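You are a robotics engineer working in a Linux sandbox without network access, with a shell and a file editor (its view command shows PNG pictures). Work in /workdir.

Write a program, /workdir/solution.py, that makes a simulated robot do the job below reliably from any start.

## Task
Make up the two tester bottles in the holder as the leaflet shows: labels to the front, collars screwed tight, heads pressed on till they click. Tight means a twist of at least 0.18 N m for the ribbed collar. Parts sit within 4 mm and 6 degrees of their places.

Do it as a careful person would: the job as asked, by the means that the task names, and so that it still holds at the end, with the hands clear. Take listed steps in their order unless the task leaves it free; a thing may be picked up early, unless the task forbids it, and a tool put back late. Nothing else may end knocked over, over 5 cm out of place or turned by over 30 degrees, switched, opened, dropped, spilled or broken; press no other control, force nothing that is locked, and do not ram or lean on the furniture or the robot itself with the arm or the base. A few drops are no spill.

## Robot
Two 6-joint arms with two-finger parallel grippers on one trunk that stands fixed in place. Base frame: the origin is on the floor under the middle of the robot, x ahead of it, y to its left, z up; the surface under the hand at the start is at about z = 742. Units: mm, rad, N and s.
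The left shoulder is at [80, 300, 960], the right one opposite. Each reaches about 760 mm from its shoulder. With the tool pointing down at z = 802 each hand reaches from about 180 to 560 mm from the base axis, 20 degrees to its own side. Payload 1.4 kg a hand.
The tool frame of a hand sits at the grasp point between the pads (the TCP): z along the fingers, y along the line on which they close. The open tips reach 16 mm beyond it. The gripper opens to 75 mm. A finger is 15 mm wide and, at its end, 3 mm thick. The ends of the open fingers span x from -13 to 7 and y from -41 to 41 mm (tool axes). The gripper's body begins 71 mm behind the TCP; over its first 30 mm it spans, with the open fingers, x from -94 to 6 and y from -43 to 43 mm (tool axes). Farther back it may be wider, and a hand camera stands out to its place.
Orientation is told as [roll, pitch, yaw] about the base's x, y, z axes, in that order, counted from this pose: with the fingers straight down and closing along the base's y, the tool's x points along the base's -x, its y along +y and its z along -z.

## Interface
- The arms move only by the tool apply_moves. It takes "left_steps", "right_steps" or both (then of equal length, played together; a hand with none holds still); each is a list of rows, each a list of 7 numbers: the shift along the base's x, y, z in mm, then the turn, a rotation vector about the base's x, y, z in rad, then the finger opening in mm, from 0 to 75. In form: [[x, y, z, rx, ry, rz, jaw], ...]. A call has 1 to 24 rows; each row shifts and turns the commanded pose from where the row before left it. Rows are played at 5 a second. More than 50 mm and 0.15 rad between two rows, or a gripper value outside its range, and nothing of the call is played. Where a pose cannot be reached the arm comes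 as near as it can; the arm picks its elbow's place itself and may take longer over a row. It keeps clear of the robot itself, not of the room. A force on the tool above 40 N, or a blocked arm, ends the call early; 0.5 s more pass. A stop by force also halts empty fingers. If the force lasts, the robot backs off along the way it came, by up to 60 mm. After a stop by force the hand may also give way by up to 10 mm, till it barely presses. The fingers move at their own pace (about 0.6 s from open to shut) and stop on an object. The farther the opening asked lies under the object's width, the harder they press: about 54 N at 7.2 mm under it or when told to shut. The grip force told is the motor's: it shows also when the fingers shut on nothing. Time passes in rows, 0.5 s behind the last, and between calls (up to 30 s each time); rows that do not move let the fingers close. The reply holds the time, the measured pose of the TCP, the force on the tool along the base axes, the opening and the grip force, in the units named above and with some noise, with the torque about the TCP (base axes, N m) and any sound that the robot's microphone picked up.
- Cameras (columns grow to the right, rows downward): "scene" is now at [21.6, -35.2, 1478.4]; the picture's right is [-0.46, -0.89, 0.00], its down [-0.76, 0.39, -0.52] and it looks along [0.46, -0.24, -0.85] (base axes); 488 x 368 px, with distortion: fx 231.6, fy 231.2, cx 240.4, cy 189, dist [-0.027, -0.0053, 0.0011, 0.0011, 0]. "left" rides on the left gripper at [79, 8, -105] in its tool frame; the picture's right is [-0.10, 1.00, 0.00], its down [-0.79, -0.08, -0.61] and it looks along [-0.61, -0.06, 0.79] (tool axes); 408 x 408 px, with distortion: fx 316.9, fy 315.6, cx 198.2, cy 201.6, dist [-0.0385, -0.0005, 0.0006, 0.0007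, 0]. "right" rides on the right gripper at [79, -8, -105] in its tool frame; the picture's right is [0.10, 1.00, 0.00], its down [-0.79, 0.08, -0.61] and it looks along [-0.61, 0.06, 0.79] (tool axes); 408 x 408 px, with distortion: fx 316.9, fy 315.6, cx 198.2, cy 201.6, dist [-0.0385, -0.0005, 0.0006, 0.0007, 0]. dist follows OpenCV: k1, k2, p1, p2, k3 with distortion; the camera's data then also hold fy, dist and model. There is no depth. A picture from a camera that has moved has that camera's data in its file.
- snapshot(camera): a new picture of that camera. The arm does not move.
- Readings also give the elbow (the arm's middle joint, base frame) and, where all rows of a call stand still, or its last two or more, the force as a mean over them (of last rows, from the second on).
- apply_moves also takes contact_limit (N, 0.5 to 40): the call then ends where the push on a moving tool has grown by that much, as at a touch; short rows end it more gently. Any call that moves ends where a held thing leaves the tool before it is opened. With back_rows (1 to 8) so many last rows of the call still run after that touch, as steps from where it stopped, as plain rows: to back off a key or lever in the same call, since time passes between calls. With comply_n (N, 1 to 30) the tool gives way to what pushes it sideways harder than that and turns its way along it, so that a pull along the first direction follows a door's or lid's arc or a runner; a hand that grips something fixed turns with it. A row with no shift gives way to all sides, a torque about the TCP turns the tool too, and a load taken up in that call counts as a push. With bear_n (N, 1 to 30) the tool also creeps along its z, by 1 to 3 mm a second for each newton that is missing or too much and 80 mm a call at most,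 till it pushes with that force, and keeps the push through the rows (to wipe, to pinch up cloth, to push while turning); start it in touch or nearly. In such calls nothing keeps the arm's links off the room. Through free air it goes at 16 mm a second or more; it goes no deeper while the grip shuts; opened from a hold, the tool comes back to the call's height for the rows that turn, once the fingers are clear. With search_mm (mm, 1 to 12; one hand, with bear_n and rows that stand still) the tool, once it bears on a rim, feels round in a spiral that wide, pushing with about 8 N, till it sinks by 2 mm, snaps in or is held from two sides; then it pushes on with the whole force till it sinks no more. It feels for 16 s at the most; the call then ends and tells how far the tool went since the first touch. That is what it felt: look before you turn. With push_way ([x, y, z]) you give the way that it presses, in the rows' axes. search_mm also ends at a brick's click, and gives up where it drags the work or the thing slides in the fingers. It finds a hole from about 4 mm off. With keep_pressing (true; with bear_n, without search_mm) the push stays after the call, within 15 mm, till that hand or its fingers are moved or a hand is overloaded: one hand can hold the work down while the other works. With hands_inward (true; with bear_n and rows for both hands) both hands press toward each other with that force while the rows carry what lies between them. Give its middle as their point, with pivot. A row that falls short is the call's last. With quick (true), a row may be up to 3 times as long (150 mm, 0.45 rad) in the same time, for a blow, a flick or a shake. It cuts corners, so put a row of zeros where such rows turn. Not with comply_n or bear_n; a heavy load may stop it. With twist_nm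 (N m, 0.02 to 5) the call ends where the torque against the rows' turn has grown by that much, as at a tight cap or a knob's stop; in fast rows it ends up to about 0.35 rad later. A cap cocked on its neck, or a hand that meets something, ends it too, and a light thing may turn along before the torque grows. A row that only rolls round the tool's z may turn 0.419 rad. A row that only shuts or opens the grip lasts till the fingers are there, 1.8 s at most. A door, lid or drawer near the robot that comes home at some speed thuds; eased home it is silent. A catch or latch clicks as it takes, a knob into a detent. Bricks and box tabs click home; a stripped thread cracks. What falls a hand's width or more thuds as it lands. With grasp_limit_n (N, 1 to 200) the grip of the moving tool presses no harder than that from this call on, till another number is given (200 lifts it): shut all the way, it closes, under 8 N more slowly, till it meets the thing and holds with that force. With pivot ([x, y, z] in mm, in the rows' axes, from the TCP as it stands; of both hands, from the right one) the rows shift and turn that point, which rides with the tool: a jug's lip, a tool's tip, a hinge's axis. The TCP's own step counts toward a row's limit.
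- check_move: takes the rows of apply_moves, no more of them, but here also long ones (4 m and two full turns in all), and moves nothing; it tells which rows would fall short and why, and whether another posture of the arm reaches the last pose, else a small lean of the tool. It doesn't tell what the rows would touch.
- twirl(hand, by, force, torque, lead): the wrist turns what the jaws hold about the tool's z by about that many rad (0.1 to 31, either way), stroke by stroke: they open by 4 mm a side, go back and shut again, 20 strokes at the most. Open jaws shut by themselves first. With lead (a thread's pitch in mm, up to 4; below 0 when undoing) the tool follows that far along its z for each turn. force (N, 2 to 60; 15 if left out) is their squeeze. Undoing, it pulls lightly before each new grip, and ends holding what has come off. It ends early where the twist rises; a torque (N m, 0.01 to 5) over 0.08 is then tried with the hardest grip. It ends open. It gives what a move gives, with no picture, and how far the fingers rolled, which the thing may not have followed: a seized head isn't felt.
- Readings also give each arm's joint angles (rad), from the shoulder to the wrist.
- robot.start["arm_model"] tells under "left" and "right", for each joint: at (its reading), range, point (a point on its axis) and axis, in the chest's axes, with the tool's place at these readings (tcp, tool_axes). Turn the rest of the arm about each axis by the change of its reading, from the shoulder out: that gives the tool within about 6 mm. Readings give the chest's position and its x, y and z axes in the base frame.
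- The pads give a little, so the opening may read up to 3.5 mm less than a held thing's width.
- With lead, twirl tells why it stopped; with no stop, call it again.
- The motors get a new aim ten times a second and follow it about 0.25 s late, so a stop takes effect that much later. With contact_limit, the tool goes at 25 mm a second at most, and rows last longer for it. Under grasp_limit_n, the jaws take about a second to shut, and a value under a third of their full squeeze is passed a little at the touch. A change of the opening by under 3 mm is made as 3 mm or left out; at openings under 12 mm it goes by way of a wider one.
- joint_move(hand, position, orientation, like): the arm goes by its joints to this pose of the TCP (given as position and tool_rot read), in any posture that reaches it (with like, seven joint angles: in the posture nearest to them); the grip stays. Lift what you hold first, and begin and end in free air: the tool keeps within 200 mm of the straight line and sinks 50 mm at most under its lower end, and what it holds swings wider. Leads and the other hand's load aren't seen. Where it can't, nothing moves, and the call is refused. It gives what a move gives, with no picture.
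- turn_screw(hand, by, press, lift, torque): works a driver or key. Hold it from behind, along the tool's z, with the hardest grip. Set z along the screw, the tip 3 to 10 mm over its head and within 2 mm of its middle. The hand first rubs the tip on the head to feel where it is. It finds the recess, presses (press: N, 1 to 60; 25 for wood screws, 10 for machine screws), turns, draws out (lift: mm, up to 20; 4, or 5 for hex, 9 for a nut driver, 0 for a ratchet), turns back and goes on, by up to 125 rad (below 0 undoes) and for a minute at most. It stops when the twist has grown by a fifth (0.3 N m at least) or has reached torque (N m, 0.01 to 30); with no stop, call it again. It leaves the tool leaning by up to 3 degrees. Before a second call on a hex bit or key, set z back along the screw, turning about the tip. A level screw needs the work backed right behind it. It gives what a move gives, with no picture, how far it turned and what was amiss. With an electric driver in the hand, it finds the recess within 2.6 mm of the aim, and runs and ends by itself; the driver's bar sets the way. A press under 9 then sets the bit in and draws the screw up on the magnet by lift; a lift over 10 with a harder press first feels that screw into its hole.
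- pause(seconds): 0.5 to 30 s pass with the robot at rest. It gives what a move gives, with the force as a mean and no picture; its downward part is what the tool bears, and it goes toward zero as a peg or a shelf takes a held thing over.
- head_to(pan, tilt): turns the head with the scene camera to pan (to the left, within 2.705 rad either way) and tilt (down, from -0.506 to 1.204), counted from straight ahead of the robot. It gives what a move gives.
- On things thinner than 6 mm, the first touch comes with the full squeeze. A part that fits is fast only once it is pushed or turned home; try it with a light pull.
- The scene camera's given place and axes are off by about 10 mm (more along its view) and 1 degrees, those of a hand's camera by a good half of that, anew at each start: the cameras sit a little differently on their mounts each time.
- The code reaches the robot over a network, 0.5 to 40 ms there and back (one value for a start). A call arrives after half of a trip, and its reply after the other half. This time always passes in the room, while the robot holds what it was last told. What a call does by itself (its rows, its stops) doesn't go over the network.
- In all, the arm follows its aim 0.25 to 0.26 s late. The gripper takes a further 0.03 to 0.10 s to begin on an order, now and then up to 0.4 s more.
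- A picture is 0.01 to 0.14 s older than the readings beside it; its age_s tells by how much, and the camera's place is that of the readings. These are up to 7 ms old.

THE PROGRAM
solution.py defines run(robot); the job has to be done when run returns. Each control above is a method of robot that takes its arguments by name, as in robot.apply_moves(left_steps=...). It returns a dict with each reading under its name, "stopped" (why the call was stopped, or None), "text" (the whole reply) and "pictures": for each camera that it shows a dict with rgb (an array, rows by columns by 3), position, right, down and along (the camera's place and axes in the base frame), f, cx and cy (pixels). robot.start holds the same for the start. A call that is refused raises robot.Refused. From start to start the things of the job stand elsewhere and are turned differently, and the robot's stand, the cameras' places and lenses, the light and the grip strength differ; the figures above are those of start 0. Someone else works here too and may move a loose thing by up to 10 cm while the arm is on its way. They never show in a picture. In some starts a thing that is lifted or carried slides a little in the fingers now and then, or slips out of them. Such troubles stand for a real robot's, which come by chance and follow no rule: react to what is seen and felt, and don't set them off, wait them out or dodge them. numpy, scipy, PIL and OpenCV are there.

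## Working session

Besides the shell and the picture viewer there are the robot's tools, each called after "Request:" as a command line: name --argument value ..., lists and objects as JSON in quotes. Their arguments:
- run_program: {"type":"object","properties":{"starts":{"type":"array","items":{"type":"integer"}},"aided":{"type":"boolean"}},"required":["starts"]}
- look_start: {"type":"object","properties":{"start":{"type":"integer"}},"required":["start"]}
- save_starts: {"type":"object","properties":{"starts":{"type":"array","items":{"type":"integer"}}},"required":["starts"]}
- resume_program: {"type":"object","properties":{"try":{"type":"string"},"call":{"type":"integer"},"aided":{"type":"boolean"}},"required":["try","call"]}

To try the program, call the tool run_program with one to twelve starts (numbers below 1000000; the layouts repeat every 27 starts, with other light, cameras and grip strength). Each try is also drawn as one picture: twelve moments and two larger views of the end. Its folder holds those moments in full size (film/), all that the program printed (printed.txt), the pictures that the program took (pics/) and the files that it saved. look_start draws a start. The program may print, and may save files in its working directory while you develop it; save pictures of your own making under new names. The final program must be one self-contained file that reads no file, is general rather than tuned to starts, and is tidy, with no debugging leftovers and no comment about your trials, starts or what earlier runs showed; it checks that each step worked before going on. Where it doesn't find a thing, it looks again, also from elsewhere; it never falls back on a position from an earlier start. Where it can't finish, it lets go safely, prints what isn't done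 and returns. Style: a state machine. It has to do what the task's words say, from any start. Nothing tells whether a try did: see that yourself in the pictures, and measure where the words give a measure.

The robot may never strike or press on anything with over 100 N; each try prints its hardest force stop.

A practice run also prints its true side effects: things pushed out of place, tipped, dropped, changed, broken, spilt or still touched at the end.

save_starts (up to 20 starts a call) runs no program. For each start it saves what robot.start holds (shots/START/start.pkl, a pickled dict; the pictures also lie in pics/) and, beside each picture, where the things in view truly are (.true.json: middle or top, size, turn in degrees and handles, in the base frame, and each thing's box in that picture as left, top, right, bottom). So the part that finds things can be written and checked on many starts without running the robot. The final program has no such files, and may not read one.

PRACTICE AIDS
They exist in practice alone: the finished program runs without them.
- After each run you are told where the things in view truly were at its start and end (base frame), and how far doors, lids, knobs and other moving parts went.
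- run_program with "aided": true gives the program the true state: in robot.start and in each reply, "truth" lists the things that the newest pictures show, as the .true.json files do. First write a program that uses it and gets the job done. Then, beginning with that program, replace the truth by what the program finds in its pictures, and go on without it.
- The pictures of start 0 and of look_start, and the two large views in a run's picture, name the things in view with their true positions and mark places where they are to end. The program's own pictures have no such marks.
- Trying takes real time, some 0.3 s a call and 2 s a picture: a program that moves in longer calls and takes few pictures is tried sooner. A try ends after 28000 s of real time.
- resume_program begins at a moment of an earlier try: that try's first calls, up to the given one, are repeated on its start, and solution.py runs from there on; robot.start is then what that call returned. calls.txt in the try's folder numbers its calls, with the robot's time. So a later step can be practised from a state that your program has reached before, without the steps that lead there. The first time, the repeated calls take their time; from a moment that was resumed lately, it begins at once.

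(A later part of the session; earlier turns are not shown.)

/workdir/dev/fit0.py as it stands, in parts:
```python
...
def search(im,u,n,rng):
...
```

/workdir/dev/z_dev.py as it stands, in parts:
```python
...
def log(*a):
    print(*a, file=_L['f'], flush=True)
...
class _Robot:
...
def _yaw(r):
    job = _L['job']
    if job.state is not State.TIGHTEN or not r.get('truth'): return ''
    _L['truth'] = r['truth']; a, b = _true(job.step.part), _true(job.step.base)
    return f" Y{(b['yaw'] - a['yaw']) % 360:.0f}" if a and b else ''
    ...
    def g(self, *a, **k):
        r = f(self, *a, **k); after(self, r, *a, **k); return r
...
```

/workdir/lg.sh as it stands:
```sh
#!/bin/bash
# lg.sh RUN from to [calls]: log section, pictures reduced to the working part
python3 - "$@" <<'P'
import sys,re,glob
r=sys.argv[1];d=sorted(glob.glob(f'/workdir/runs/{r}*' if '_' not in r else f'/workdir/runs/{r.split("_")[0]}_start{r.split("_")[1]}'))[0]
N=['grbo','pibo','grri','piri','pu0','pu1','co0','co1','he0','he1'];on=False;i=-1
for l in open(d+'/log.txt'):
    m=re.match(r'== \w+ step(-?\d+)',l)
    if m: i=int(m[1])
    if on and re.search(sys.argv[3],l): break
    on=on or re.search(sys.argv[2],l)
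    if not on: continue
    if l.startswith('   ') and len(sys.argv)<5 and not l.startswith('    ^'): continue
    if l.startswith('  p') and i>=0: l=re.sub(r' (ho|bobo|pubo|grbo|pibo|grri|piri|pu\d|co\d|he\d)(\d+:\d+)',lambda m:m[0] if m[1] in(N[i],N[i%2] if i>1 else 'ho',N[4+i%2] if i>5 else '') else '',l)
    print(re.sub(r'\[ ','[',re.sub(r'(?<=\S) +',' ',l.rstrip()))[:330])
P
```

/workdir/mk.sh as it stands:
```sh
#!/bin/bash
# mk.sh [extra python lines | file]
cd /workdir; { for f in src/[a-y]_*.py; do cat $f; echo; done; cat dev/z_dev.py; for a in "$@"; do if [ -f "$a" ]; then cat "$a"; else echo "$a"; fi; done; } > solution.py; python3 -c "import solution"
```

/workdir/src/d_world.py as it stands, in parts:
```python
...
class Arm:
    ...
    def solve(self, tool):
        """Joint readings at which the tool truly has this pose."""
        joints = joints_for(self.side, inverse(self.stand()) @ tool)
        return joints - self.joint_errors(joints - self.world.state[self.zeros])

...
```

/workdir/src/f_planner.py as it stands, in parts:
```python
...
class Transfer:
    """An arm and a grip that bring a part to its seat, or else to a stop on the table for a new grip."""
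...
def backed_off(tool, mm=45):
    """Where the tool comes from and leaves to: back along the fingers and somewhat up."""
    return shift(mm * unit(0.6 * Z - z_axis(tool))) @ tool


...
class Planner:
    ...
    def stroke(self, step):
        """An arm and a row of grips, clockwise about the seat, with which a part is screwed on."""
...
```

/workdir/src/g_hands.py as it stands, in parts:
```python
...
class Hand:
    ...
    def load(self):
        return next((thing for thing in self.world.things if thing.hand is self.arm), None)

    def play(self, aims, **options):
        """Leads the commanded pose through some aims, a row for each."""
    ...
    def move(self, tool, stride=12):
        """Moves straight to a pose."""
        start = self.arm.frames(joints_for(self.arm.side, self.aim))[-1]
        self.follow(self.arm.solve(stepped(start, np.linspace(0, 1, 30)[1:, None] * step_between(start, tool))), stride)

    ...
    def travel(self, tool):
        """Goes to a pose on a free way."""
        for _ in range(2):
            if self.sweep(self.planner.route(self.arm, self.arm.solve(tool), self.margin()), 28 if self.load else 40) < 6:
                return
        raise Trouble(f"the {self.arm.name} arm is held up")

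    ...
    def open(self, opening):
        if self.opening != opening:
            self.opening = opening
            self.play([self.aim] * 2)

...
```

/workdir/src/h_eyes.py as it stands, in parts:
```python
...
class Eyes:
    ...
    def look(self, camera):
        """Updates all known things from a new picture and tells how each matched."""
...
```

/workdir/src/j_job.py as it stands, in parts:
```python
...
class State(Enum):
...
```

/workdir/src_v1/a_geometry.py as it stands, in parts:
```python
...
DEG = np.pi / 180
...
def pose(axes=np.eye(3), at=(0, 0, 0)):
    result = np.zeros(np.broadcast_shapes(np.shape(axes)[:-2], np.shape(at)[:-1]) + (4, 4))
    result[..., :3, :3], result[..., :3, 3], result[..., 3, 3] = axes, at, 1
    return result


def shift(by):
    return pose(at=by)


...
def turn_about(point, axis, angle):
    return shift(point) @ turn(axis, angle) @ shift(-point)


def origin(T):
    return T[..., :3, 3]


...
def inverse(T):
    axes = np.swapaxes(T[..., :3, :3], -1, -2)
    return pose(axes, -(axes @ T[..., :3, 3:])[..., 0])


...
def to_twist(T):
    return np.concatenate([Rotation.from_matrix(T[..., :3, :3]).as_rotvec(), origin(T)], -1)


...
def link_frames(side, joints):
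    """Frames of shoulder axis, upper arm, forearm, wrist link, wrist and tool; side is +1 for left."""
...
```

```bash
cd /workdir && cat > dev/ys2.py <<'P'
import re,sys,glob,numpy as np
rows=[]
for d in sorted(sum((glob.glob(f'/workdir/runs/{a}_start*') for a in sys.argv[1:]),[])):
    L=[l for l in open(d+'/log.txt') if re.search(r' Y\d+$',l.rstrip())]
    Y=[int(l.split(' Y')[-1]) for l in L];w=lambda a:(a+180)%360-180
    for i,l in enumerate(L):
        if 'torque grew' in l and i+2<len(L):
            row=int(re.search(r'row (\d+)',l)[1]);M=eval(re.search(r'M(\[.*?\])',l)[1]);g=re.search(r' g(\S+)',l)[1]
            F=re.search(r'F\[(.*?)\]',l)[1].split()
            back=float(re.search(r' r\[(.*?)\]',L[i+2])[1].split()[2])
            nxt=w(Y[i+3]-Y[i+2]) if i+3<len(L) and 'grasp' in L[i+3] else None
            rows.append((d.split('start')[1],l.split()[2],'S' if '0.45' in l.split('->')[0] else 'P',row,back,w(Y[i]-Y[i-1]),w(Y[i+1]-Y[i]),w(Y[i+2]-Y[i+1]),nxt,g,M,F))
for r in rows:
    if min(r[6],r[7],r[8] or 0)<-2: print(*r)
print(len(rows),sum(r[2]=='P' for r in rows))
for r in rows:
    if r[2]=='P' and not min(r[6],r[7],r[8] or 0)<-2: print(f'{r[3]}/{r[4]:.0f}/{r[5]}/{r[9]}',end='  ')
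P
python3 dev/ys2.py 025; ./lg.sh 025_5 'PICK step6' 'RECOVER step6 collar call258' c | cut -c1-210 | sed -n 6,24p
```

```text
10 l S 18 80.2 78 0 0 -3 31.0/35.8 [-0.04, 0.05, 0.05] ['1.4', '-0.5', '1.9']
10 l P 4 2.0 0 -1 0 -32 31.4/20.5 [0.01, -0.03, -0.01] ['-2.9', '1.3', '0.1']
11 l S 18 80.3 79 1 0 -6 30.8/34.1 [0.05, -0.03, 0.05] ['1.9', '-0.8', '-0.7']
11 l P 3 0.7 1 -6 0 0 31.2/22.4 [-0.01, -0.03, 0.03] ['-1.7', '2.2', '-0.7']
11 l P 5 5.9 3 0 0 -5 30.6/22.9 [-0.02, -0.04, -0.02] ['-1.6', '1.', '0.2']
12 l S 18 80.6 80 -26 0 0 30.4/35.6 [0.02, 0.05, 0.03] ['1.9', '-0.5', '2.']
12 l P 15 24.5 22 -1 0 -4 31.2/25.3 [-0.01, -0.05, 0.06] ['-1.9', '0.7', '0.2']
15 l S 12 48.1 39 -16 0 -22 30.1/32.5 [-0.04, -0.01, -0.02] ['0.6', '-1.', '-0.6']
15 l P 24 41.6 30 -14 0 0 30.1/21.1 [0.0, -0.01, 0.02] ['-0.2', '-0.7', '0.1']
15 r S 18 78.4 79 -6 0 -25 30.6/36.4 [-0.03, 0.09, 0.0] ['2.', '1.4', '-1.2']
16 l S 20 90.4 81 -18 0 0 30.0/33.8 [0.09, 0.05, 0.01] ['2.3', '-1.2', '1.2']
16 r S 19 83.7 84 1 0 -6 31.1/34.6 [0.01, 0.06, -0.03] ['2.4', '1.4', '2.3']
17 l S 18 80.9 81 0 0 -6 30.2/33.4 [0.09, 0.04, -0.03] ['4.1', '-1.7', '1.4']
18 l S 18 79.0 78 0 0 -7 30.4/35.8 [0.16, 0.07, 0.03] ['0.5', '-0.3', '2.7']
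18 l P 4 1.3 2 -4 0 0 30.4/19.9 [-0.05, 0.0, -0.04] ['-3.7', '4.2', '0.2']
18 l P 6 8.1 4 0 0 -11 30.8/25.7 [-0.05, -0.02, -0.03] ['-1.8', '1.7', '-1.6']
18 l P 11 14.6 15 -22 0 0 31.5/20.8 [-0.01, -0.07, 0.03] ['-3.3', '2.1', '0.8']
18 r P 4 3.7 -1 0 0 -12 30.8/24.2 [0.0, -0.01, -0.06] ['-5.7', '-0.6', '-0.3']
18 r P 6 5.8 7 -16 0 0 30.4/21.0 [0.04, -0.01, 0.0] ['-3.4', '-0.6', '-0.3']
18 r P 11 16.2 13 0 0 -6 31.1/21.2 [0.01, -0.01, 0.0] ['-3.1', '-0.6', '1.4']
23 r S 22 98.6 82 -21 0 0 30.0/33.4 [-0.05, 0.08, 0.04] ['2.1', '2.5', '1.3']
23 r P 12 18.5 12 0 0 -14 30.2/23.1 [0.02, -0.05, 0.01] ['-3.7', '-2.1', '-0.3']
9 l S 18 80.9 79 -7 0 0 31.0/33.7 [0.04, 0.06, 0.01] ['2.2', '-1.5', '1.8']
9 l P 4 2.7 1 -1 0 -11 31.2/21.9 [-0.03, -0.08, 0.03] ['-4.7', '4.4', '0.6']
111 85
4/1/2/30.7/21.2  4/-0/1/30.7/21.6  4/2/0/30.4/21.8  4/-0/0/30.4/21.0  8/12/9/30.2/20.4  4/3/2/31.2/22.8  4/0/2/31.2/23.0  4/2/0/30.8/23.0  4/-0/0/30.6/23.1  5/6/3/30.4/24.6  5/4/4/31.2/19.8  4/-0/1/31.2/19.6  4/1/1/31.2/20.4  4/0/1/31.2/20.9  12/18/17/31.3/21.6  4/2/1/30.8/21.2  7/9/0/30.1/20.4  6/8/2/30.1/20.4  4/3/0/30.8/20.7  4/0/1/30.8/20.6  16/27/23/30.1/20.6  4/1/1/30.8/21.7  4/0/2/30.8/21.3  8/10/9/30.3/23.6  10/15/7/30.3/22.6  4/1/0/31.4/22.4  4/-0/0/31.4/22.6  3/0/0/30.7/22.1  4/-0/2/31.1/23.0  3/2/0/30.2/21.3  3/-0/1/30.2/21.7  4/2/2/30.2/23.6  4/-0/0/30.2/23.1  12/19/16/31.1/19.8  4/2/2/30.4/21.1  4/0/1/30.4/20.3  7/10/1/30.1/22.1  6/8/6/30.8/21.2  4/3/2/30.1/21.6  5/5/2/30.1/25.6  6/6/0/30.1/23.9  6/7/2/30.1/24.0  6/8/1/30.1/23.2  4/2/0/31.1/19.8  4/0/0/31.1/19.9  5/5/1/30.7/22.1  4/-0/1/30.7/23.0  12/19/14/30.2/23.5  4/2/2/31.2/23.4  4/-0/2/31.2/24.1  8/10/1/30.2/21.5  9/10/1/30.0/21.5  11/16/7/30.0/21.3  8/11/8/31.2/22.1  4/0/0/31.0/22.8  4/-0/0/31.2/23.1  4/4/1/30.2/22.9  5/-0/0/30.2/21.1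  4/2/1/31.0/23.3  4/-0/0/30.7/22.5  16/25/24/30.2/22.8  4/2/-1/31.2/22.5  4/-0/1/31.2/23.0  3/1/1/30.5/21.9  4/0/1/30.5/21.4  4/3/1/30.2/20.1  4/0/0/30.2/20.3  9/13/11/30.2/22.2  4/2/2/31.4/21.9  4/-0/0/31.4/21.7  4/2/2/31.4/19.1  4/0/2/31.4/22.5     c245 t307 r n4 d[9.6 -7.1 -24.5] r[-0.1 0. 0.2] j48 -> [374.7 -341.2 785.9] F[-2.8 1.1 1.6] M[-0.01, 0.03, -0.09] g48.0/0.1
  p115 r co0139:88 T[11.4 5.5 -6.5] T[8.9 6.1 -6.5]
   c247 t309 r n4 d[5.8 -6.5 -16.3] r[-0. -0. -0.2] j48 -> [380.6 -347.1 769.3] F[-2.1 0.6 1.2] M[0.0, 0.03, -0.02] g48.0/0.0
  p116 r co0149:90 T[11.3 5.5 -6.7] T[8.9 6.1 -6.6]
   c249 t311 r n3 d[0. 0. 0.] r[0. 0. 0.] j0 {'grasp_limit_n': 20} -> [381.3 -347.4 769.5] F[1.5 1.2 -0.4] M[0.01, -0.01, -0.01] g31.4/16.7
   c250 t313 r n4 d[0.7 -0.2 25.2] r[0. 0. 0.1] j0 -> [382.2 -347.2 793.8] F[0.3 0.1 -2.2] M[-0.02, -0.06, 0.01] g31.4/16.8
== CARRY step6 collar call250 cpu48
   c251 t315 r n22 d[49.7 217.7 190.1] r[0.1 -1. 65.5] j0 -> [393.2 -326.1 938.9] F[2.5 -0.1 0.5] M[-0.02, 0.03, -0.06] g19.7/0.1 stopped in row 8 (right hand): the held thing left the tool; the comma {'heard':
!! Trouble the right arm stopped in row 8 (right hand): the held thing left the tool; the commanded pose is now the measu
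== RECOVER step6 collar call251 cpu48
   c252 t316 r n4 d[0.1 0.1 25. ] r[0. 0. 0.] j0 -> [393.1 -326.2 963.8] F[-0.3 0. -1.6] M[0.02, -0.08, 0.01] g0.5/0.0
== CHOOSE step6 collar call252 cpu48
  p117 s grbo65:74 pu030:96 co05:23 inhand[-0.3 0. 7. ] a[-36.9 -0. ] T[18.7 26.2 188. ] T[8.9 5.9 -6.3]
== CARRY step6 collar call253 cpu49
   c254 t320 r n14 d[37.7 197. 20.4] r[0.3 -2.9 54.9] j0 -> [430.6 -129.8 983.8] F[-4.4 -2. -2.6] M[0.03, -0.05, -0.06] g0.5/0.0
   c255 t324 l n18 d[156. -490.3 -76.1] r[-6.3 -32.1 -111.1] j75 -> [390.5 -1.6 969.3] F[0.8 -0.2 0.5] M[-0.01, 0.05, 0.03] g74.6/0.1
  p118 l grbo199:91 pu084:68 co069:33 seat[-0.6 -0.5 64.6] ax[0.2 -0. ] btilt0.2 inhand[-0.3 0. 7. ] a[-36.9 -0. ] T[55.1 227.5 207.3] T[9. 4.8 -6.3]
  p119 r grbo69:81 pu0142:95 co093:40 seat[-0. -0.6 64.3] ax[0.3 -0.1] btilt0.1 inhand[-0.3 0. 7. ] a[-36.9 -0. ] T[55.3 227.3 207.1] T[8.9 4.6 -6.2]
  p119 r co096:36 seat[-0. -0.6 64.3] ax[0.3 -0.1] btilt0.1 inhand[-0.3 0. 7. ] a[-36.9 -0. ] T[55.3 227.3 207.1] T[8.9 4.6 -6.2]
```

```bash
cd /workdir && cat dev/e10.py dev/e11.py; ls runs | tr '\n' ' '; for d in runs/02[0-3]*; do echo $d; head -c 1500 $d/printed.txt; done | cut -c1-330 | head -70
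```

```text
RESUME='/workdir/runs/015_start3/st/c437_INSERT.job'
def EXPERIMENT(job):
    step,hand=job.step,job.hand
    hand.move(job.tool_for(step.goal@shift(7*Z)),5); job.watch()
    hand.shut(45)
    seat=job.tool_for(step.goal)
    for n in range(3,36,3):
        hand.bear_down(shift((origin(hand.arm.pose)-origin(seat))*Z)@seat,n)
        log('   dev',step_between(seat,hand.arm.pose)*[57,57,57,1,1,1])
        if n%9==0: job.watch()
        if hand.reply.get('heard'): break
    job.watch()
    hand.bear_down(seat,0)
    job.watch()
    job.let_go(); hand.move(backed_off(hand.arm.pose))
    job.world.loosen(step.part,spread(2,3))
    for h in (job.hand,job.helper): job.eyes.look(h.arm.name)
    log([ x for x in _L['truth'] if 'head' in x['name']])
RESUME='/workdir/runs/015_start3/st/c299_TIGHTEN.job'
def EXPERIMENT(job):
    st,w=job.step,job.world;_L['calls']=329
    for a,h in job.hands.items(): a.take_readings(job.robot.start);h.aim=a.read_pose;h.opening=48
    arm,tools=job.planner.stroke(st);h=job.hands[arm];job.transfer=Transfer(arm,None);c=origin(st.goal);base=tools[0]
    h.move(base);S=dict(a=0);rng=np.random.default_rng(1)
    def go(by,deg,**o):
        a0=S['a'];S['a']+=by;n=int(np.ceil(abs(by)/deg))+1
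        J=arm.solve(np.array([turn_about(c,Z,a*DEG)@base for a in np.linspace(a0,S['a'],n)]))
        try: h.play(link_frames(arm.side,J[1:])[-1],**o)
        except Trouble: S['a']=to_twist(arm.pose@inverse(base))[2]/DEG;return 'stop'
    def tr():
        T=job.robot._r.snapshot(camera='left')['truth'];_L['calls']+=1
        d={x['name'][:4]:x['yaw'] for x in T if abs(x['centre'][1]+33)<10 and 'ring' not in x['name']}
        S['y']=-((d['ribb']-d['gree']-90+20)%360-380)-128
        return f"{S['y']:.0f}/{d.get('pump',0)-d['gree']:.0f}"
    def regrip(to): h.open(48);go(to-S['a']+.01,8);h.shut(45)
    def stroke(grip,T,deg):
        h.shut(grip);a=S['a'];r=go(-105-a,deg,twist_nm=T);m=h.moment()[2];d=a-S['a']
        h.open(48);go(-rng.uniform(10,45)-S['a'],8)
        return f"[{d:.1f}{'' if r else '!'} {m:.2f} {tr()}]"
    for k in range(30):
        g=(45,20,12)[k%3]
        o=[g,stroke(45 if k%2 else 24,.5,5),stroke(g,.25,2),stroke(g,.2,2),stroke(g,.2,2)]
        log('S',*o)
        go(-100-S['a'],8);h.shut(45);go(min(S['y']+25,85),5);h.open(48);go(-rng.uniform(0,35)-S['a'],8)
002_start1 004_start3 005_start18 005_start3 005_start6 005_start9 006_start9 007_start14 007_start6 007_start9 008_start3 009_start3 010_start3 011_start3 012_start3 013_start3 014_start3 015_start3 016_start3 017_start3 018_start3 019_start3 020_start3 021_start3 022_start3 023_start3 024_start0 024_start1 024_start2 024_start4 025_start10 025_start11 025_start12 025_start15 025_start16 025_start17 025_start18 025_start23 025_start5 025_start7 025_start8 025_start9 runs/020_start3
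runs/021_start3
Traceback (most recent call last):
  File "solution.py", line 1807, in run
    if EXPERIMENT: EXPERIMENT(job)
                   ~~~~~~~~~~^^^^^
  File "solution.py", line 1828, in EXPERIMENT
    log([ (x['name'],x['foot_top_z'],x['yaw'],x['tilt']) for x in _L['truth']])
                     ~^^^^^^^^^^^^^^
KeyError: 'foot_top_z'

runs/022_start3
runs/023_start3
```

```bash
cd /workdir && ls runs/025_start12/st | grep -E 'TIGHTEN|CHOOSE' | sort -t c -k2 -n | tr '\n' ' '; grep -n -E '^== ' runs/025_start12/log.txt | sed -n '/TIGHTEN/,+1p'
```

```text
c36_CHOOSE.job c65_CHOOSE.job c99_CHOOSE.job c130_CHOOSE.job c159_CHOOSE.job c210_CHOOSE.job c259_CHOOSE.job c302_CHOOSE.job c303_TIGHTEN.job c353_CHOOSE.job c393_CHOOSE.job c394_TIGHTEN.job c437_CHOOSE.job c473_CHOOSE.job c505_CHOOSE.job 400:== TIGHTEN step6 collar call303 cpu55
452:== CHOOSE step6 collar call353 cpu56
507:== TIGHTEN step7 collar call394 cpu63
554:== CHOOSE step7 collar call437 cpu65
```

```bash
cd /workdir && cat > dev/e12.py <<'P'
RESUME='/workdir/runs/025_start12/st/c353_CHOOSE.job'
def EXPERIMENT(job):
    st,w=job.step,job.world;job.state=State.TIGHTEN
    arm,tools=job.planner.stroke(st);h=job.hands[arm];job.transfer=Transfer(arm,None);c=origin(st.goal);base=tools[0]
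    h.travel(backed_off(base));job.eyes.look(arm.name);base=shift(origin(st.goal)-c)@base;c=origin(st.goal)
    h.move(base);S=dict(a=0);rng=np.random.default_rng(1)
    def go(by,deg,**o):
        a0=S['a'];S['a']+=by;n=int(np.ceil(abs(by)/deg))+1
        J=arm.solve(np.array([turn_about(c,Z,a*DEG)@base for a in np.linspace(a0,S['a'],n)]))
        try: h.play(link_frames(arm.side,J[1:])[-1],**o)
        except Trouble: S['a']=to_twist(arm.pose@inverse(base))[2]/DEG;return 'stop'
    def Y():
        s=_yaw(h.reply);return (float(s[2:])-206+180)%360-180 if s else 999
    def fing(o,n=2,**k):
        h.opening=o
        try: h.play([h.aim]*n,**k)
        except Trouble: log('FORCE')
        return Y()
    for k in range(100):
        m='ABCDE'[k%5];y0=Y();y1=fing(0,3,grasp_limit_n=(40,200)[k%2]);fing(0,1,grasp_limit_n=40) if k%2 else 0
        go(np.clip(y1+12,1,-S['a']),5);r=go(-105-S['a'],5,twist_nm=.45);y2=Y()
        if m=='A': y3=fing(48)
        if m=='B': y3=fing(70,grasp_limit_n=200)
        if m=='C': fing(0,grasp_limit_n=200);y3=fing(70)
        if m=='D': fing(0,grasp_limit_n=10);fing(0,grasp_limit_n=3);y3=fing(48)
        if m=='E': fing(0,12);y3=fing(48)
        log('S',m,k%2,'shut',y0,y1-y0,'open',y2,y3-y2,r)
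        go(-rng.uniform(50,70)-S['a']+.01,8)
P
grep -n "def turn_about" src/a_geometry.py; ./mk.sh dev/e12.py
```

```text
55:def turn_about(point, axis, angle):
```

Request:
resume_program --try "025_start12" --call 353 --aided true

```text
start 12: the program ran to its end; ended at 1392 s after 632 calls; force stops 0; side effects: none; picture: runs/026_start12/film.png
truly, at the start (base frame, mm): green bottle middle [489.0, 329.0, 824.0], turned -88.0 degrees; green neck ring middle [357.0, 357.0, 747.0], turned 15.0 degrees; pump middle [559.0, -69.0, 849.0], turned -73.0 degrees; pink bottle middle [499.0, 462.0, 824.0], turned -95.0 degrees; pink neck ring middle [434.0, 357.0, 750.0], turned -95.0 degrees; pump middle [579.0, -136.0, 849.0], turned -73.0 degrees; ribbed collar middle [478.0, -40.0, 754.0], turned 88.0 degrees; pump head middle [479.0, -155.0, 755.0], turned -73.0 degrees; ribbed collar middle [477.0, -103.0, 754.0], turned -73.0 degrees; pump head middle [494.0, -203.0, 755.0], turned -73.0 degrees; pump board middle [523.0, -117.0, 820.0], turned -73.0 degrees; bottle holder middle [451.0, 130.0, 762.0], turned -79.0 degrees; bottle board middle [448.0, 378.0, 740.0], turned -88.0 degrees; teal t-shirt middle [782.0, -280.0, 764.0], its own corners (two of the hem, then the upper outer ends) [[848.0, -286.0, 737.0], [803.0, -205.0, 737.0], [769.0, -184.0, 737.0], [841.0, -352.0, 737.0]], the middle of its top edge [681.0, -277.0, 738.0], 20% lying open
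truly, at the end (base frame, mm): green bottle middle [447.0, 180.0, 828.0], turned -81.0 degrees; green neck ring middle [447.0, 179.0, 882.0], turned -13.0 degrees; pump middle [447.0, 180.0, 853.0], turned -55.0 degrees; pink bottle middle [465.0, 82.0, 828.0], turned -80.0 degrees; pink neck ring middle [465.0, 81.0, 882.0], turned -130.0 degrees; pump middle [465.0, 82.0, 853.0], turned -46.0 degrees; ribbed collar middle [447.0, 180.0, 903.0], turned 56.0 degrees; pump head middle [479.0, -155.0, 755.0], turned -73.0 degrees; ribbed collar middle [477.0, -103.0, 754.0], turned -73.0 degrees; pump head middle [494.0, -203.0, 755.0], turned -73.0 degrees; bottle holder middle [451.0, 130.0, 762.0], turned -80.0 degrees; bottle board middle [448.0, 378.0, 740.0], turned -88.0 degrees; pump board middle [523.0, -117.0, 820.0], turned -73.0 degrees; tester leaflet middle [789.0, 68.0, 868.0], turned -77.0 degrees
```

```bash
cd /workdir; python3 - <<'P'
R=[l.split() for l in open('/workdir/runs/026_start12/log.txt') if l.startswith('S ')]
for m in 'ABCDE': print(m,' '.join(f'{float(r[7]):.0f}:{float(r[8]):.0f}' for r in R if r[1]==m))
for k in '01': print(k,' '.join(f'{float(r[4]):.0f}:{float(r[5]):.0f}' for r in R if r[2]==k))
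P
grep -c FORCE runs/026_start12/log.txt; tail -2 runs/026_start12/log.txt | cut -c1-200
```

```text
A 14:0 13:0 14:0 14:0 14:0 14:0 13:0 15:0 13:0 14:0 13:0 15:0 14:0 13:0 13:1 15:-1 13:0 13:0 14:0 14:-1
B 13:0 13:0 14:0 13:-1 13:0 14:0 13:0 14:0 13:0 14:0 14:0 16:0 13:-1 14:0 16:0 13:0 13:0 19:0 13:0 14:0
C 14:-1 13:0 13:0 16:1 14:0 13:0 15:-1 18:0 14:1 13:0 13:0 13:0 15:0 14:1 14:0 14:-1 16:0 14:0 14:0 15:-1
D 15:0 13:0 15:0 13:0 13:0 14:0 15:-1 17:0 14:0 14:-1 14:0 13:-1 13:0 14:0 14:0 13:0 16:0 15:0 14:0 14:0
E 13:-1 12:1 14:0 14:0 14:0 15:0 13:0 14:0 14:0 15:0 13:0 13:1 13:0 14:0 13:0 13:0 15:0 13:1 13:0 17:0
0 12:-9 13:-1 15:0 13:0 13:0 13:0 14:0 15:0 14:0 17:0 14:0 13:0 13:0 14:0 13:0 15:0 13:0 14:0 15:0 18:-1 14:0 13:0 14:0 14:0 13:0 15:0 14:0 14:0 15:-1 13:0 14:0 12:0 13:0 13:0 15:-1 14:0 16:0 14:0 14:0 13:0 13:0 13:0 16:0 13:0 14:0 14:0 13:0 14:0 13:0 14:1
1 14:-9 13:0 12:1 13:0 13:0 14:0 13:0 14:0 12:1 13:0 14:0 14:0 14:-1 14:0 14:1 13:-1 14:0 13:0 14:0 17:0 13:0 15:0 14:-1 14:0 13:0 13:0 13:0 13:0 16:0 12:1 14:0 15:0 13:0 14:0 14:0 14:-1 14:1 13:0 13:1 13:0 13:0 16:0 15:0 19:0 15:-1 14:0 14:0 13:0 14:0 14:0
0
   c985 t1392 l n1 d[ 0.3 -1.  -0.5] r[ 0.4 -0.  -7.8] j48  -> [442.7 178.9 912.2] F[-0.1 -0.2  0. ] M[0.01, 0.04, 0.03] g47.9/0.0   Y223
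end calls985 pics1 cpu4
```

```bash
cd /workdir && grep -l '^S ' runs/0[12]*/log.txt; grep -h '^S ' runs/023_start3/log.txt | head -30 | cut -c1-130; head -16 runs/026_start12/log.txt | sed -E 's/ +/ /g; s/stopped in row//;s/the torque grew by the amount asked//' | cut -c1-220
```

```text
runs/010_start3/log.txt
runs/011_start3/log.txt
runs/012_start3/log.txt
runs/013_start3/log.txt
runs/014_start3/log.txt
runs/016_start3/log.txt
runs/017_start3/log.txt
runs/018_start3/log.txt
runs/019_start3/log.txt
runs/020_start3/log.txt
runs/023_start3/log.txt
runs/026_start12/log.txt
S 45 [89.7 0.04 4/36] [13.0 0.02 -8/48] [20.7 0.04 9/48] [2.3 -0.03 11/48]
S 20 [43.1 0.00 4/51] [17.1 0.06 10/51] [3.0 0.01 9/48] [3.3 0.05 11/48]
S 12 [50.9 0.07 20/50] [15.6 -0.04 20/51] [13.9 0.00 20/51] [3.8 0.03 21/50]
S 45 [42.6 -0.02 -20/80] [34.3 0.02 10/80] [1.9 -0.02 11/80] [1.9 0.01 13/79]
S 20 [44.8 0.03 18/79] [13.5 0.05 19/79] [1.2 0.02 19/79] [1.1 0.02 19/79]
S 12 [52.5 -0.04 -5/94] [17.1 0.03 10/93] [12.6 0.01 10/92] [3.1 0.01 13/92]
S 45 [51.8 0.03 -8/113] [20.7 0.05 10/113] [1.9 0.03 11/112] [1.1 -0.02 12/113]
S 20 [43.2 0.04 19/112] [7.4 0.06 18/113] [2.2 0.05 19/112] [1.0 -0.05 19/112]
S 12 [48.6 0.06 17/113] [17.2 0.03 18/113] [9.9 0.07 18/112] [2.3 -0.01 18/113]
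S 45 [57.0 0.05 21/113] [2.1 0.02 22/113] [1.2 0.02 22/113] [0.6 0.08 22/113]
S 20 [65.3 0.05 19/113] [2.5 -0.03 19/112] [12.2 0.01 19/113] [1.2 0.01 19/112]
S 12 [44.8 0.01 22/112] [4.3 0.01 22/112] [1.1 0.00 21/113] [12.3 0.00 21/112]
S 45 [78.8 -0.02 18/112] [1.8 -0.04 19/112] [2.9 -0.03 21/112] [1.7 0.00 21/112]
S 20 [31.2 0.05 19/111] [1.9 -0.03 19/112] [1.7 -0.02 19/112] [2.2 -0.01 19/112]
S 12 [51.9 0.00 17/112] [4.3 0.02 17/112] [1.2 0.01 17/112] [7.6 0.02 17/112]
S 45 [43.4 0.02 -16/129] [29.2 0.01 9/130] [3.5 -0.04 12/129] [2.9 -0.03 14/129]
S 20 [59.5 0.03 17/130] [6.5 -0.02 18/129] [1.6 0.01 18/129] [1.1 -0.03 17/130]
S 12 [43.8 0.00 18/129] [8.5 0.01 18/129] [15.1 -0.04 22/129] [3.0 0.01 22/129]
S 45 [46.5 0.04 17/129] [0.8 -0.04 18/129] [1.7 0.00 19/129] [2.0 0.02 21/128]
S 20 [44.3 0.01 21/128] [2.9 -0.02 21/129] [0.5 0.01 15/142] [1.5 -0.01 16/142]
S 12 [61.8 -0.02 -6/152] [19.1 0.03 9/152] [1.2 0.00 9/152] [1.7 0.03 10/151]
S 45 [42.3 -0.02 -8/171] [22.8 -0.04 12/172] [2.3 0.00 14/171] [1.6 -0.01 16/171]
S 20 [45.6 0.00 18/171] [3.5 0.01 18/171] [1.2 -0.02 18/171] [1.5 0.00 18/171]
S 12 [43.0 0.04 18/171] [3.5 0.00 18/171] [25.8 0.03 18/171] [2.2 -0.01 18/171]
S 45 [78.7 0.02 20/171] [2.1 -0.02 21/171] [1.1 -0.02 21/171] [9.3 -0.02 29/171]
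S 20 [38.5 -0.03 19/171] [4.1 -0.02 19/170] [1.4 0.02 20/170] [1.0 0.03 20/170]
S 12 [43.6 0.06 17/170] [2.6 -0.04 18/170] [2.5 -0.01 17/170] [4.8 0.04 17/170]
S 45 [42.5 0.04 -7/184] [18.6 0.05 10/184] [1.9 -0.05 10/184] [2.2 -0.01 12/184]
S 20 [81.2 0.02 21/183] [4.0 0.01 21/184] [1.0 0.05 21/183] [1.0 0.02 21/183]
S 12 [30.8 0.04 18/182] [13.3 0.03 18/183] [2.5 -0.01 13/189] [7.5 0.10 13/189]
 c354 t480 l n2 d[-0.4 -2.8 -0.3] r[0.2 0.1 2.2] j48 -> [436.6 166.1 956.1] F[-2.2 2.6 -0.4] M[0.0, 0.02, -0.02] g48.3/0.1 Y218
 p1 l bobo97:91 grbo148:96 pibo31:88 grri107:83 piri39:95 pu073:92 co0126:90 seat[ 0.2 -0. 0. ] ax[-0. -0.2] btilt0.1 T[ 8.7 16.1 -2.6] T[ 8.4 16.1 -2.7]
 c356 t482 l n5 d[ 11.1 9. -42.8] r[0.1 0.1 0.2] j48 -> [447.1 174.7 914. ] F[ 2.8 -2.3 1.5] M[0.01, 0.06, 0.0] g48.3/0.0 Y218
 c357 t484 l n3 d[0. 0. 0.] r[0. 0. 0.] j0 {'grasp_limit_n': 40} -> [447.1 174.4 913.4] F[0. 0.4 0.3] M[0.01, -0.04, -0.02] g30.4/35.7 Y209
 c358 t486 l n21 d[-5.9 8.2 -2.6] r[ 2.4 2.3 -104.8] j0 {'twist_nm': 0.45} -> [444.8 176.7 912.8] F[ 0.5 -0.3 0.2] M[0.0, 0.01, 0.03] g30.0/33.0  4 (left hand): ; the Y220
 c359 t487 l n2 d[0. 0. 0.] r[0. 0. 0.] j48 -> [444.5 177. 912.4] F[ 2.3 -0.1 0. ] M[0.03, 0.0, -0.03] g48.3/0.1 Y220
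S A 0 shut 12.0 -9.0 open 14.0 0.0 stop
 c360 t488 l n6 d[-2.4 1.8 -0.2] r[ 1.4 1.1 -45.4] j48 -> [442. 178.7 911.5] F[-2. 0.6 -3.1] M[-0.03, -0.1, 0.08] g48.3/0.2 Y220
 c361 t490 l n3 d[0. 0. 0.] r[0. 0. 0.] j0 {'grasp_limit_n': 200} -> [442.6 178. 912.5] F[ 0.3 -0.1 0. ] M[0.02, 0.02, -0.01] g31.2/52.0 Y211
 c362 t490 l n1 d[0. 0. 0.] r[0. 0. 0.] j0 {'grasp_limit_n': 40} -> [442.6 178. 912.5] F[-0.4 0. 2. ] M[0.02, -0.05, 0.02] g31.2/51.8 Y211
 c363 t492 l n4 d[ 1.1 -1.4 0.5] r[-0.4 -0.4 17. ] j0 -> [443.8 177.2 912.5] F[-1.5 1.1 0.1] M[-0.02, -0.02, -0.02] g31.2/52.2 Y199
 c364 t494 l n13 d[-1.9 6.2 -1.9] r[ 1.5 1.4 -62.1] j0 {'twist_nm': 0.45} -> [443.4 180.4 911.6] F[ 0.3 0.2 -1.1] M[0.02, -0.04, 0.06] g31.2/51.9  7 (left hand): ; the Y219
 c365 t496 l n2 d[0. 0. 0.] r[0. 0. 0.] j70 {'grasp_limit_n': 200} -> [443.5 180.7 911.6] F[ 0.2 -0.2 0.1] M[0.0, 0.03, 0.01] g69.9/0.1 Y219
S B 1 shut 14.0 -9.0 open 13.0 0.0 stop
 c366 t496 l n1 d[-1.3 -1. 0.8] r[ 0.2 -0.3 -0.7] j70 -> [441.3 178.9 912.1] F[1.8 0.1 0.8] M[-0.02, 0.06, 0.04] g69.9/0.2 Y219
 c367 t499 l n3 d[0. 0. 0.] r[0. 0. 0.] j0 {'grasp_limit_n': 40} -> [441.4 178.7 912.1] F[-1. -0.4 0.5] M[-0.01, -0.01, 0.0] g31.2/35.6 Y218
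```

```bash
cd /workdir && cat > dev/hy.py <<'P'
import re,sys,glob,pickle,numpy as np
for d in sorted(glob.glob(f'/workdir/runs/{sys.argv[1]}_start*'),key=lambda d:int(d.split('start')[1])):
    last={}
    for l in open(d+'/log.txt'):
        m=re.match(r'== (\w+) step(\d+)',l)
        if m: st=(int(m[2]),m[1])
        m=re.match(r'   c\d+ t\d+ (\w)',l)
        if m: arm=m[1]
        m=re.match(r'  p(\d+) .* yaw(\S+)',l)
        if m and st[0]>7 and st[1] in('PRESS','RELEASE'): last[st]=(int(m[1]),float(m[2]),arm)
    o=[]
    for st,(n,y,arm) in sorted(last.items()):
        T=pickle.load(open(f'{d}/st/p{n:03d}.pkl','rb'))[2]
        try:
            b=[x for x in T if x['name']==('green bottle','pink bottle')[st[0]%2]][0];ho=[x for x in T if 'holder' in x['name']]
            h=min((x for x in T if 'head' in x['name']),key=lambda x:np.hypot(*np.subtract(x['centre'],b['centre'])[:2]))
            o.append(f"{st[0]}{st[1][0]}{arm} est{y:+.1f} true{h['yaw']-b['yaw']:+.0f} tilt{h['tilt']}"+(f" b{b['yaw']-ho[0]['yaw']:+.0f}" if ho and st[1][0]=='R' else ''))
        except Exception as e: o.append('?')
    print(d.split('start')[1],' | '.join(o))
P
python3 dev/hy.py 025; ./lg.sh 025_12 'PRESS step8' 'CHOOSE' c | cut -c1-190
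```

```text
5 8Pr est+0.5 true-1 tilt0 | 8Rr est-1.2 true-3 tilt1 b+0 | 9Pr est-0.4 true-1 tilt2 | 9Rr est-0.3 true-1 tilt0 b-1
7 8Pr est-0.2 true-1 tilt0 | 8Rr est-1.1 true-3 tilt1 b+0 | 9Pr est-0.1 true+0 tilt0 | 9Rr est-1.4 true-1 tilt1 b-1
8 8Pr est-1.4 true+0 tilt1 | 8Rr est+0.2 true+0 tilt0 b-1 | 9Pr est+2.1 true+0 tilt2 | 9Rr est-0.3 true-1 tilt1 b-1
9 
10 8Pl est-0.1 true+0 tilt0 | 8Rl est+0.1 true-1 tilt0 b+0 | 9Pl est+0.2 true+0 tilt1 | 9Rl est-0.9 true-1 tilt1 b+0
11 8Pr est-0.9 true-1 tilt1 | 8Rr est-1.0 true-2 tilt2 b+0 | 9Pr est+0.1 true+140 tilt2 | 9Rr est+17.1 true+148 tilt4 b+0
12 8Pl est-0.1 true+0 tilt1 | 8Rl est-0.5 true-1 tilt1 b+0 | 9Pr est+0.3 true+0 tilt1 | 9Rr est-1.3 true-2 tilt1 b+0
15 8Pr est-0.5 true+0 tilt0 | 8Rr est-1.6 true-1 tilt1 b+0 | 9Pr est-2.1 true-2 tilt2 | 9Rr est-1.0 true-1 tilt2 b+0
16 8Pr est-0.3 true+0 tilt0 | 8Rr est-0.9 true-1 tilt1 b-1 | 9Pr est+0.2 true-1 tilt1 | 9Rr est-1.7 true-3 tilt2 b+0
17 8Pr est-0.0 true+0 tilt0 | 8Rr est-2.0 true-2 tilt2 b+0 | 9Pr est+0.3 true-1 tilt1 | 9Rr est-1.2 true-2 tilt1 b+0
18 8Pr est+0.2 true-1 tilt1 | 8Rr est-1.2 true-2 tilt1 b+0 | 9Pr est-0.0 true+0 tilt1 | 9Rr est-1.1 true-1 tilt1 b-1
23 8Pl est-0.3 true+0 tilt1 | 8Rl est-0.8 true-2 tilt0 b+0 | 9Pr est-0.1 true-1 tilt1 | 9Rr est-1.1 true-2 tilt1 b+0
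== PRESS step8 head call457 cpu68
   c458 t662 l n3 d[0. 0. 0.] r[0. 0. 0.] j0 {'grasp_limit_n': 45} -> [441.9 178.7 977.6] F[-0.7 -0.1 -0.8] M[0.03, -0.01, -0.01] g22.8/41.0
   c459 t663 l n3 d[2.1 0.1 -9.5] r[0.4 0. -0.8] j0 -> [444.6 179.7 968.5] F[-3.9 1. -1.9] M[-0.06, -0.06, 0.04] g22.8/41.2
   c460 t664 l n2 d[-0.1 -0.3 0.1] r[-0. -0.1 -0.1] j0 -> [445. 179. 969.] F[-2.3 0.2 -1.1] M[-0.03, 0.01, 0.04] g22.8/41.8
  p176 l grbo3:71 pu070:89 he0140:86 seat[0.5 -0. 13. ] ax[0.2 -0.9] yaw-0.1 btilt0.1 inhand[-0.9 -0.1 3.5] a[-44. -0.6] T[9.2 17.8 -0.3]/1 T[8.1 18. -1.4]
  p177 r grbo162:93 pu043:76 he050:82 seat[0.3 0.1 13.1] ax[0.1 -0.9] yaw-0.1 btilt0.1 inhand[-0.8 -0.1 3.3] a[-44. -0.6] T[8.5 18.2 -0.6]/1 T[7.7 18.3 -1.7]
   c463 t666 l n3 d[0.1 -0.3 -5.1] r[-0.7 -0.1 0. ] j0 -> [445.7 178.5 965.3] F[-0.4 0.3 2.1] M[0.01, 0.04, -0.06] g22.8/42.0
   c464 t667 l n2 d[-4.6 1.3 -5.5] r[0.4 1.6 0.1] j0 -> [445.1 178.5 963.6] F[-1.6 0. 0.3] M[-0.03, -0.05, 0.0] g22.8/41.2
      lag [-4.7 1.5 -4.8] [1.4 0.1 3.5 21.8 4.9 8.6]
   c465 t668 l n3 d[-6.5 2. -11. ] r[0.7 2.1 -0.1] j0 -> [444.4 179.2 959.6] F[1.3 -0.4 5.8] M[0.01, 0.04, 0.01] g22.8/41.4
      lag [-10.6 2.8 -11.8] [-0.3 8. 0.4 56.7 -5.5 0.7]
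   c466 t670 l n3 d[-7. 2.1 -13. ] r[0.7 2.2 -0.1] j0 -> [445.9 178.5 956.1] F[-1.8 0.1 9.9] M[0.0, 0.06, -0.02] g22.8/41.7
      lag [-19.1 5.6 -21.4] [-1.9 12. 9. 89.3 -11. -0.6]
   c467 t671 l n3 d[-7.5 2.2 -12.4] r[0.7 2.2 -0.1] j0 -> [448. 178.7 952.1] F[-2. 1.1 13.9] M[0.03, 0.01, -0.02] g22.8/40.6
      lag [-28.7 7.6 -29.7] [-0.9 13.4 16.5 126.3 -15.2 2.2]
   c468 t672 l n3 d[-7.9 2.4 -12.5] r[0.7 2.2 -0.1] j0 -> [447.6 179. 945.8] F[-1.8 0.5 17.4] M[0.08, 0.15, -0.02] g22.8/41.5 {'heard': 'snap'}
      lag [-36.2 9.7 -36. ] [-0.8 19.5 14.1 165.1 -18.1 2.4]
   c469 t674 l n7 d[32.9 -10.2 45.9] r[-3.2 -10.1 0.3] j0 -> [446.8 178.9 957.1] F[1. -0.8 -0.1] M[0.0, -0.11, 0.03] g22.8/41.0
      lag [-2.5 -0.4 -1.4] [4. -0. -3.1 16.7 4.1 5.5]
== RELEASE step8 head call469 cpu68
   c470 t675 l n2 d[0. 0. 0.] r[0. 0. 0.] j40 -> [445.4 178.6 956. ] F[-0.2 0.3 -0.6] M[0.01, -0.08, -0.02] g39.9/0.0
   c471 t676 l n5 d[-22.8 5.3 37.9] r[-0.1 -0.3 -0. ] j40 -> [423. 184.7 991.9] F[0.6 0.7 -1.5] M[0.01, -0.03, -0.04] g39.9/0.2
      lag [-0.7 -0.8 2.1] [4.9 -5.7 -0.8 2.3 6.6 5.2]
  p178 r grbo164:93 pu031:84 he081:89 seat[1.9 1.8 0.6] ax[-0.9 2.3] yaw0.4 btilt0.1 T[9. 20.3 -1.4]/1 T[7.2 18.1 -1.9]
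  p179 l pu042:92 he0112:86 seat[0.8 0.2 0.7] ax[-0.9 1.3] yaw-0.5 btilt0.1 T[8.3 18.7 -0.9]/1 T[7.3 18.3 -1.5]
```

```bash
cd /workdir && cat > dev/sl.py <<'P'
import re,sys,glob,numpy as np
pad={0:(-2,4),1:(0,9),2:(-1,6),3:(-1,7),4:(-1,6)}
for d in sorted(sum((glob.glob(f'/workdir/runs/{a}_start*') for a in sys.argv[1:]),[])):
    S={}
    for l in open(d+'/log.txt'):
        m=re.match(r'== (\w+) step(\d+)',l)
        if m: st=int(m[2])
        m=re.search(r'inhand\[(.*?)\] a\[(.*?)\]',l)
        if m: S.setdefault(st,[]).append([*map(float,m[1].split()),*map(float,m[2].split())])
    o=[]
    for k,v in S.items():
        v=np.array(v);dx=np.abs(v[:,[0,2]]-pad[k//2]).max();lean=np.degrees(np.arcsin(np.clip(-v[:,3]/57.3,-1,1)))
        if dx>3.2 or np.ptp(lean)>7: o.append(f'{k}: x{v[:,0].min():.0f}..{v[:,0].max():.0f} z{v[:,2].min():.0f}..{v[:,2].max():.0f} lean{lean.min():.0f}..{lean.max():.0f}')
    print(d[14:],' | '.join(o))
P
python3 dev/sl.py 024 025; sed -n 1,181p src/a_geometry.py | grep -E '^def |^[A-Z]|"""' | cut -c1-150
```

```text
024_start0 0: x-4..-2 z4..10 lean37..40 | 4: x-1..3 z4..8 lean45..51
024_start1 0: x-5..-2 z4..12 lean39..41 | 1: x-6..-4 z2..8 lean38..40 | 4: x-5..0 z4..8 lean45..51 | 8: x-4..-2 z1..4 lean48..51
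024_start2 5: x-10..0 z0..8 lean50..51
024_start4 0: x-4..-1 z2..8 lean29..31 | 1: x-3..-1 z4..10 lean40..40 | 6: x-4..-1 z3..7 lean40..42
025_start10 0: x-5..-2 z4..11 lean29..31 | 5: x-10..-1 z3..8 lean55..68
025_start11 0: x-6..-1 z2..6 lean37..41 | 5: x-1..2 z2..8 lean45..51 | 9: x-14..-0 z5..13 lean33..54
025_start12 1: x-4..-1 z3..10 lean29..30 | 4: x-8..0 z3..8 lean60..61 | 7: x-5..-2 z2..7 lean34..41
025_start15 1: x-4..-3 z2..10 lean60..61 | 3: x0..4 z2..10 lean50..53 | 6: x-2..0 z5..7 lean40..50 | 7: x-4..-1 z4..8 lean39..42
025_start16 0: x-2..2 z0..4 lean40..40 | 1: x-4..-3 z4..10 lean39..40 | 4: x-2..2 z2..8 lean45..51 | 6: x-3..1 z4..7 lean42..55
025_start17 
025_start18 0: x-4..-2 z5..9 lean39..40 | 1: x-6..-5 z6..7 lean39..40 | 4: x-0..3 z6..9 lean60..61 | 5: x-8..2 z4..9 lean57..61
025_start23 6: x-4..1 z3..8 lean41..47
025_start5 0: x-3..-1 z2..9 lean40..40 | 3: x-1..-0 z7..8 lean31..38 | 6: x-5..0 z-2..7 lean37..45
025_start7 8: x-5..-2 z5..10 lean39..40 | 9: x-4..-1 z6..10 lean29..30
025_start8 0: x-4..-2 z4..9 lean38..41 | 1: x-5..-3 z4..10 lean49..50
025_start9 1: x-2..-1 z4..9 lean39..40 | 7: x-1..1 z4..6 lean47..54
"""Makes up the two tester bottles: bottles, neck rings, pumps, collars, heads.
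The arms' readings are some millimetres and degrees off, so one Kalman filter (World) holds the
Units: mm, rad, N. Poses are 4 x 4 matrices, twists are (turn, shift).
"""
DEG = np.pi / 180
X, Y, Z = np.eye(3)
def unit(v):
def wrap(angle):
def angle_between(a, b):
def pose(axes=np.eye(3), at=(0, 0, 0)):
def shift(by):
def turn(axis, angle):
    """Pose, or poses for many angles, turned about a unit axis through the origin."""
def turn_about(point, axis, angle):
def origin(T):
def z_axis(T):
def heading(T):
def tilt(T):
def inverse(T):
def carry(T, points):
    """The points of frame T, or of many frames, in the outer frame."""
def from_twist(twist):
def to_twist(T):
def step_between(start, end):
    """Turn and shift from one pose to another, both along the outer axes."""
def stepped(start, step):
def aligned(T, direction, about=None):
    """T, turned the shortest way about a point so that its z runs along the direction."""
def adjoint(T):
    """Maps a small twist in frame T to the twist about the outer origin."""
def spread(degrees, mm):
    """Standard deviations of a twist."""
POINTING_DOWN = pose(np.diag([-1.0, 1.0, -1.0]))
SHOULDER_AXIS, SHOULDER_OFFSET = np.array([60.0, 300.0, 960.0]), 20.0
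UPPER_ARM, FOREARM, FOREARM_CRANK, WRIST_LINK = 264.0, 252.2, 0.2402, 74.0
WRIST_IN_TOOL = np.array([-44.4, 0.0, -166.2])
JOINT_LOW = np.array([-2.583, -1.536, 0.5, -1.536, 0.035, -2.059])
JOINT_HIGH = np.array([3.019, 2.059, 3.054, 1.536, 3.107, 2.059])
LINK_KG = np.array([1.4, 1.0, 0.45, 0.4, 0.7])
def leaning(azimuth, lean):
    """Tool orientation whose fingers lean from straight down toward an azimuth."""
def link_frames(side, joints):
    """Frames of shoulder axis, upper arm, forearm, wrist link, wrist and tool; side is +1 for left."""
def joints_for(side, tool):
    """Joint angles for tool poses; out of reach, the elbow comes out beyond its limit."""
def joint_room(joints):
def gravity_torques(side, joints):
    """Rough torque of the arm's own weight on each joint, in N m."""
```

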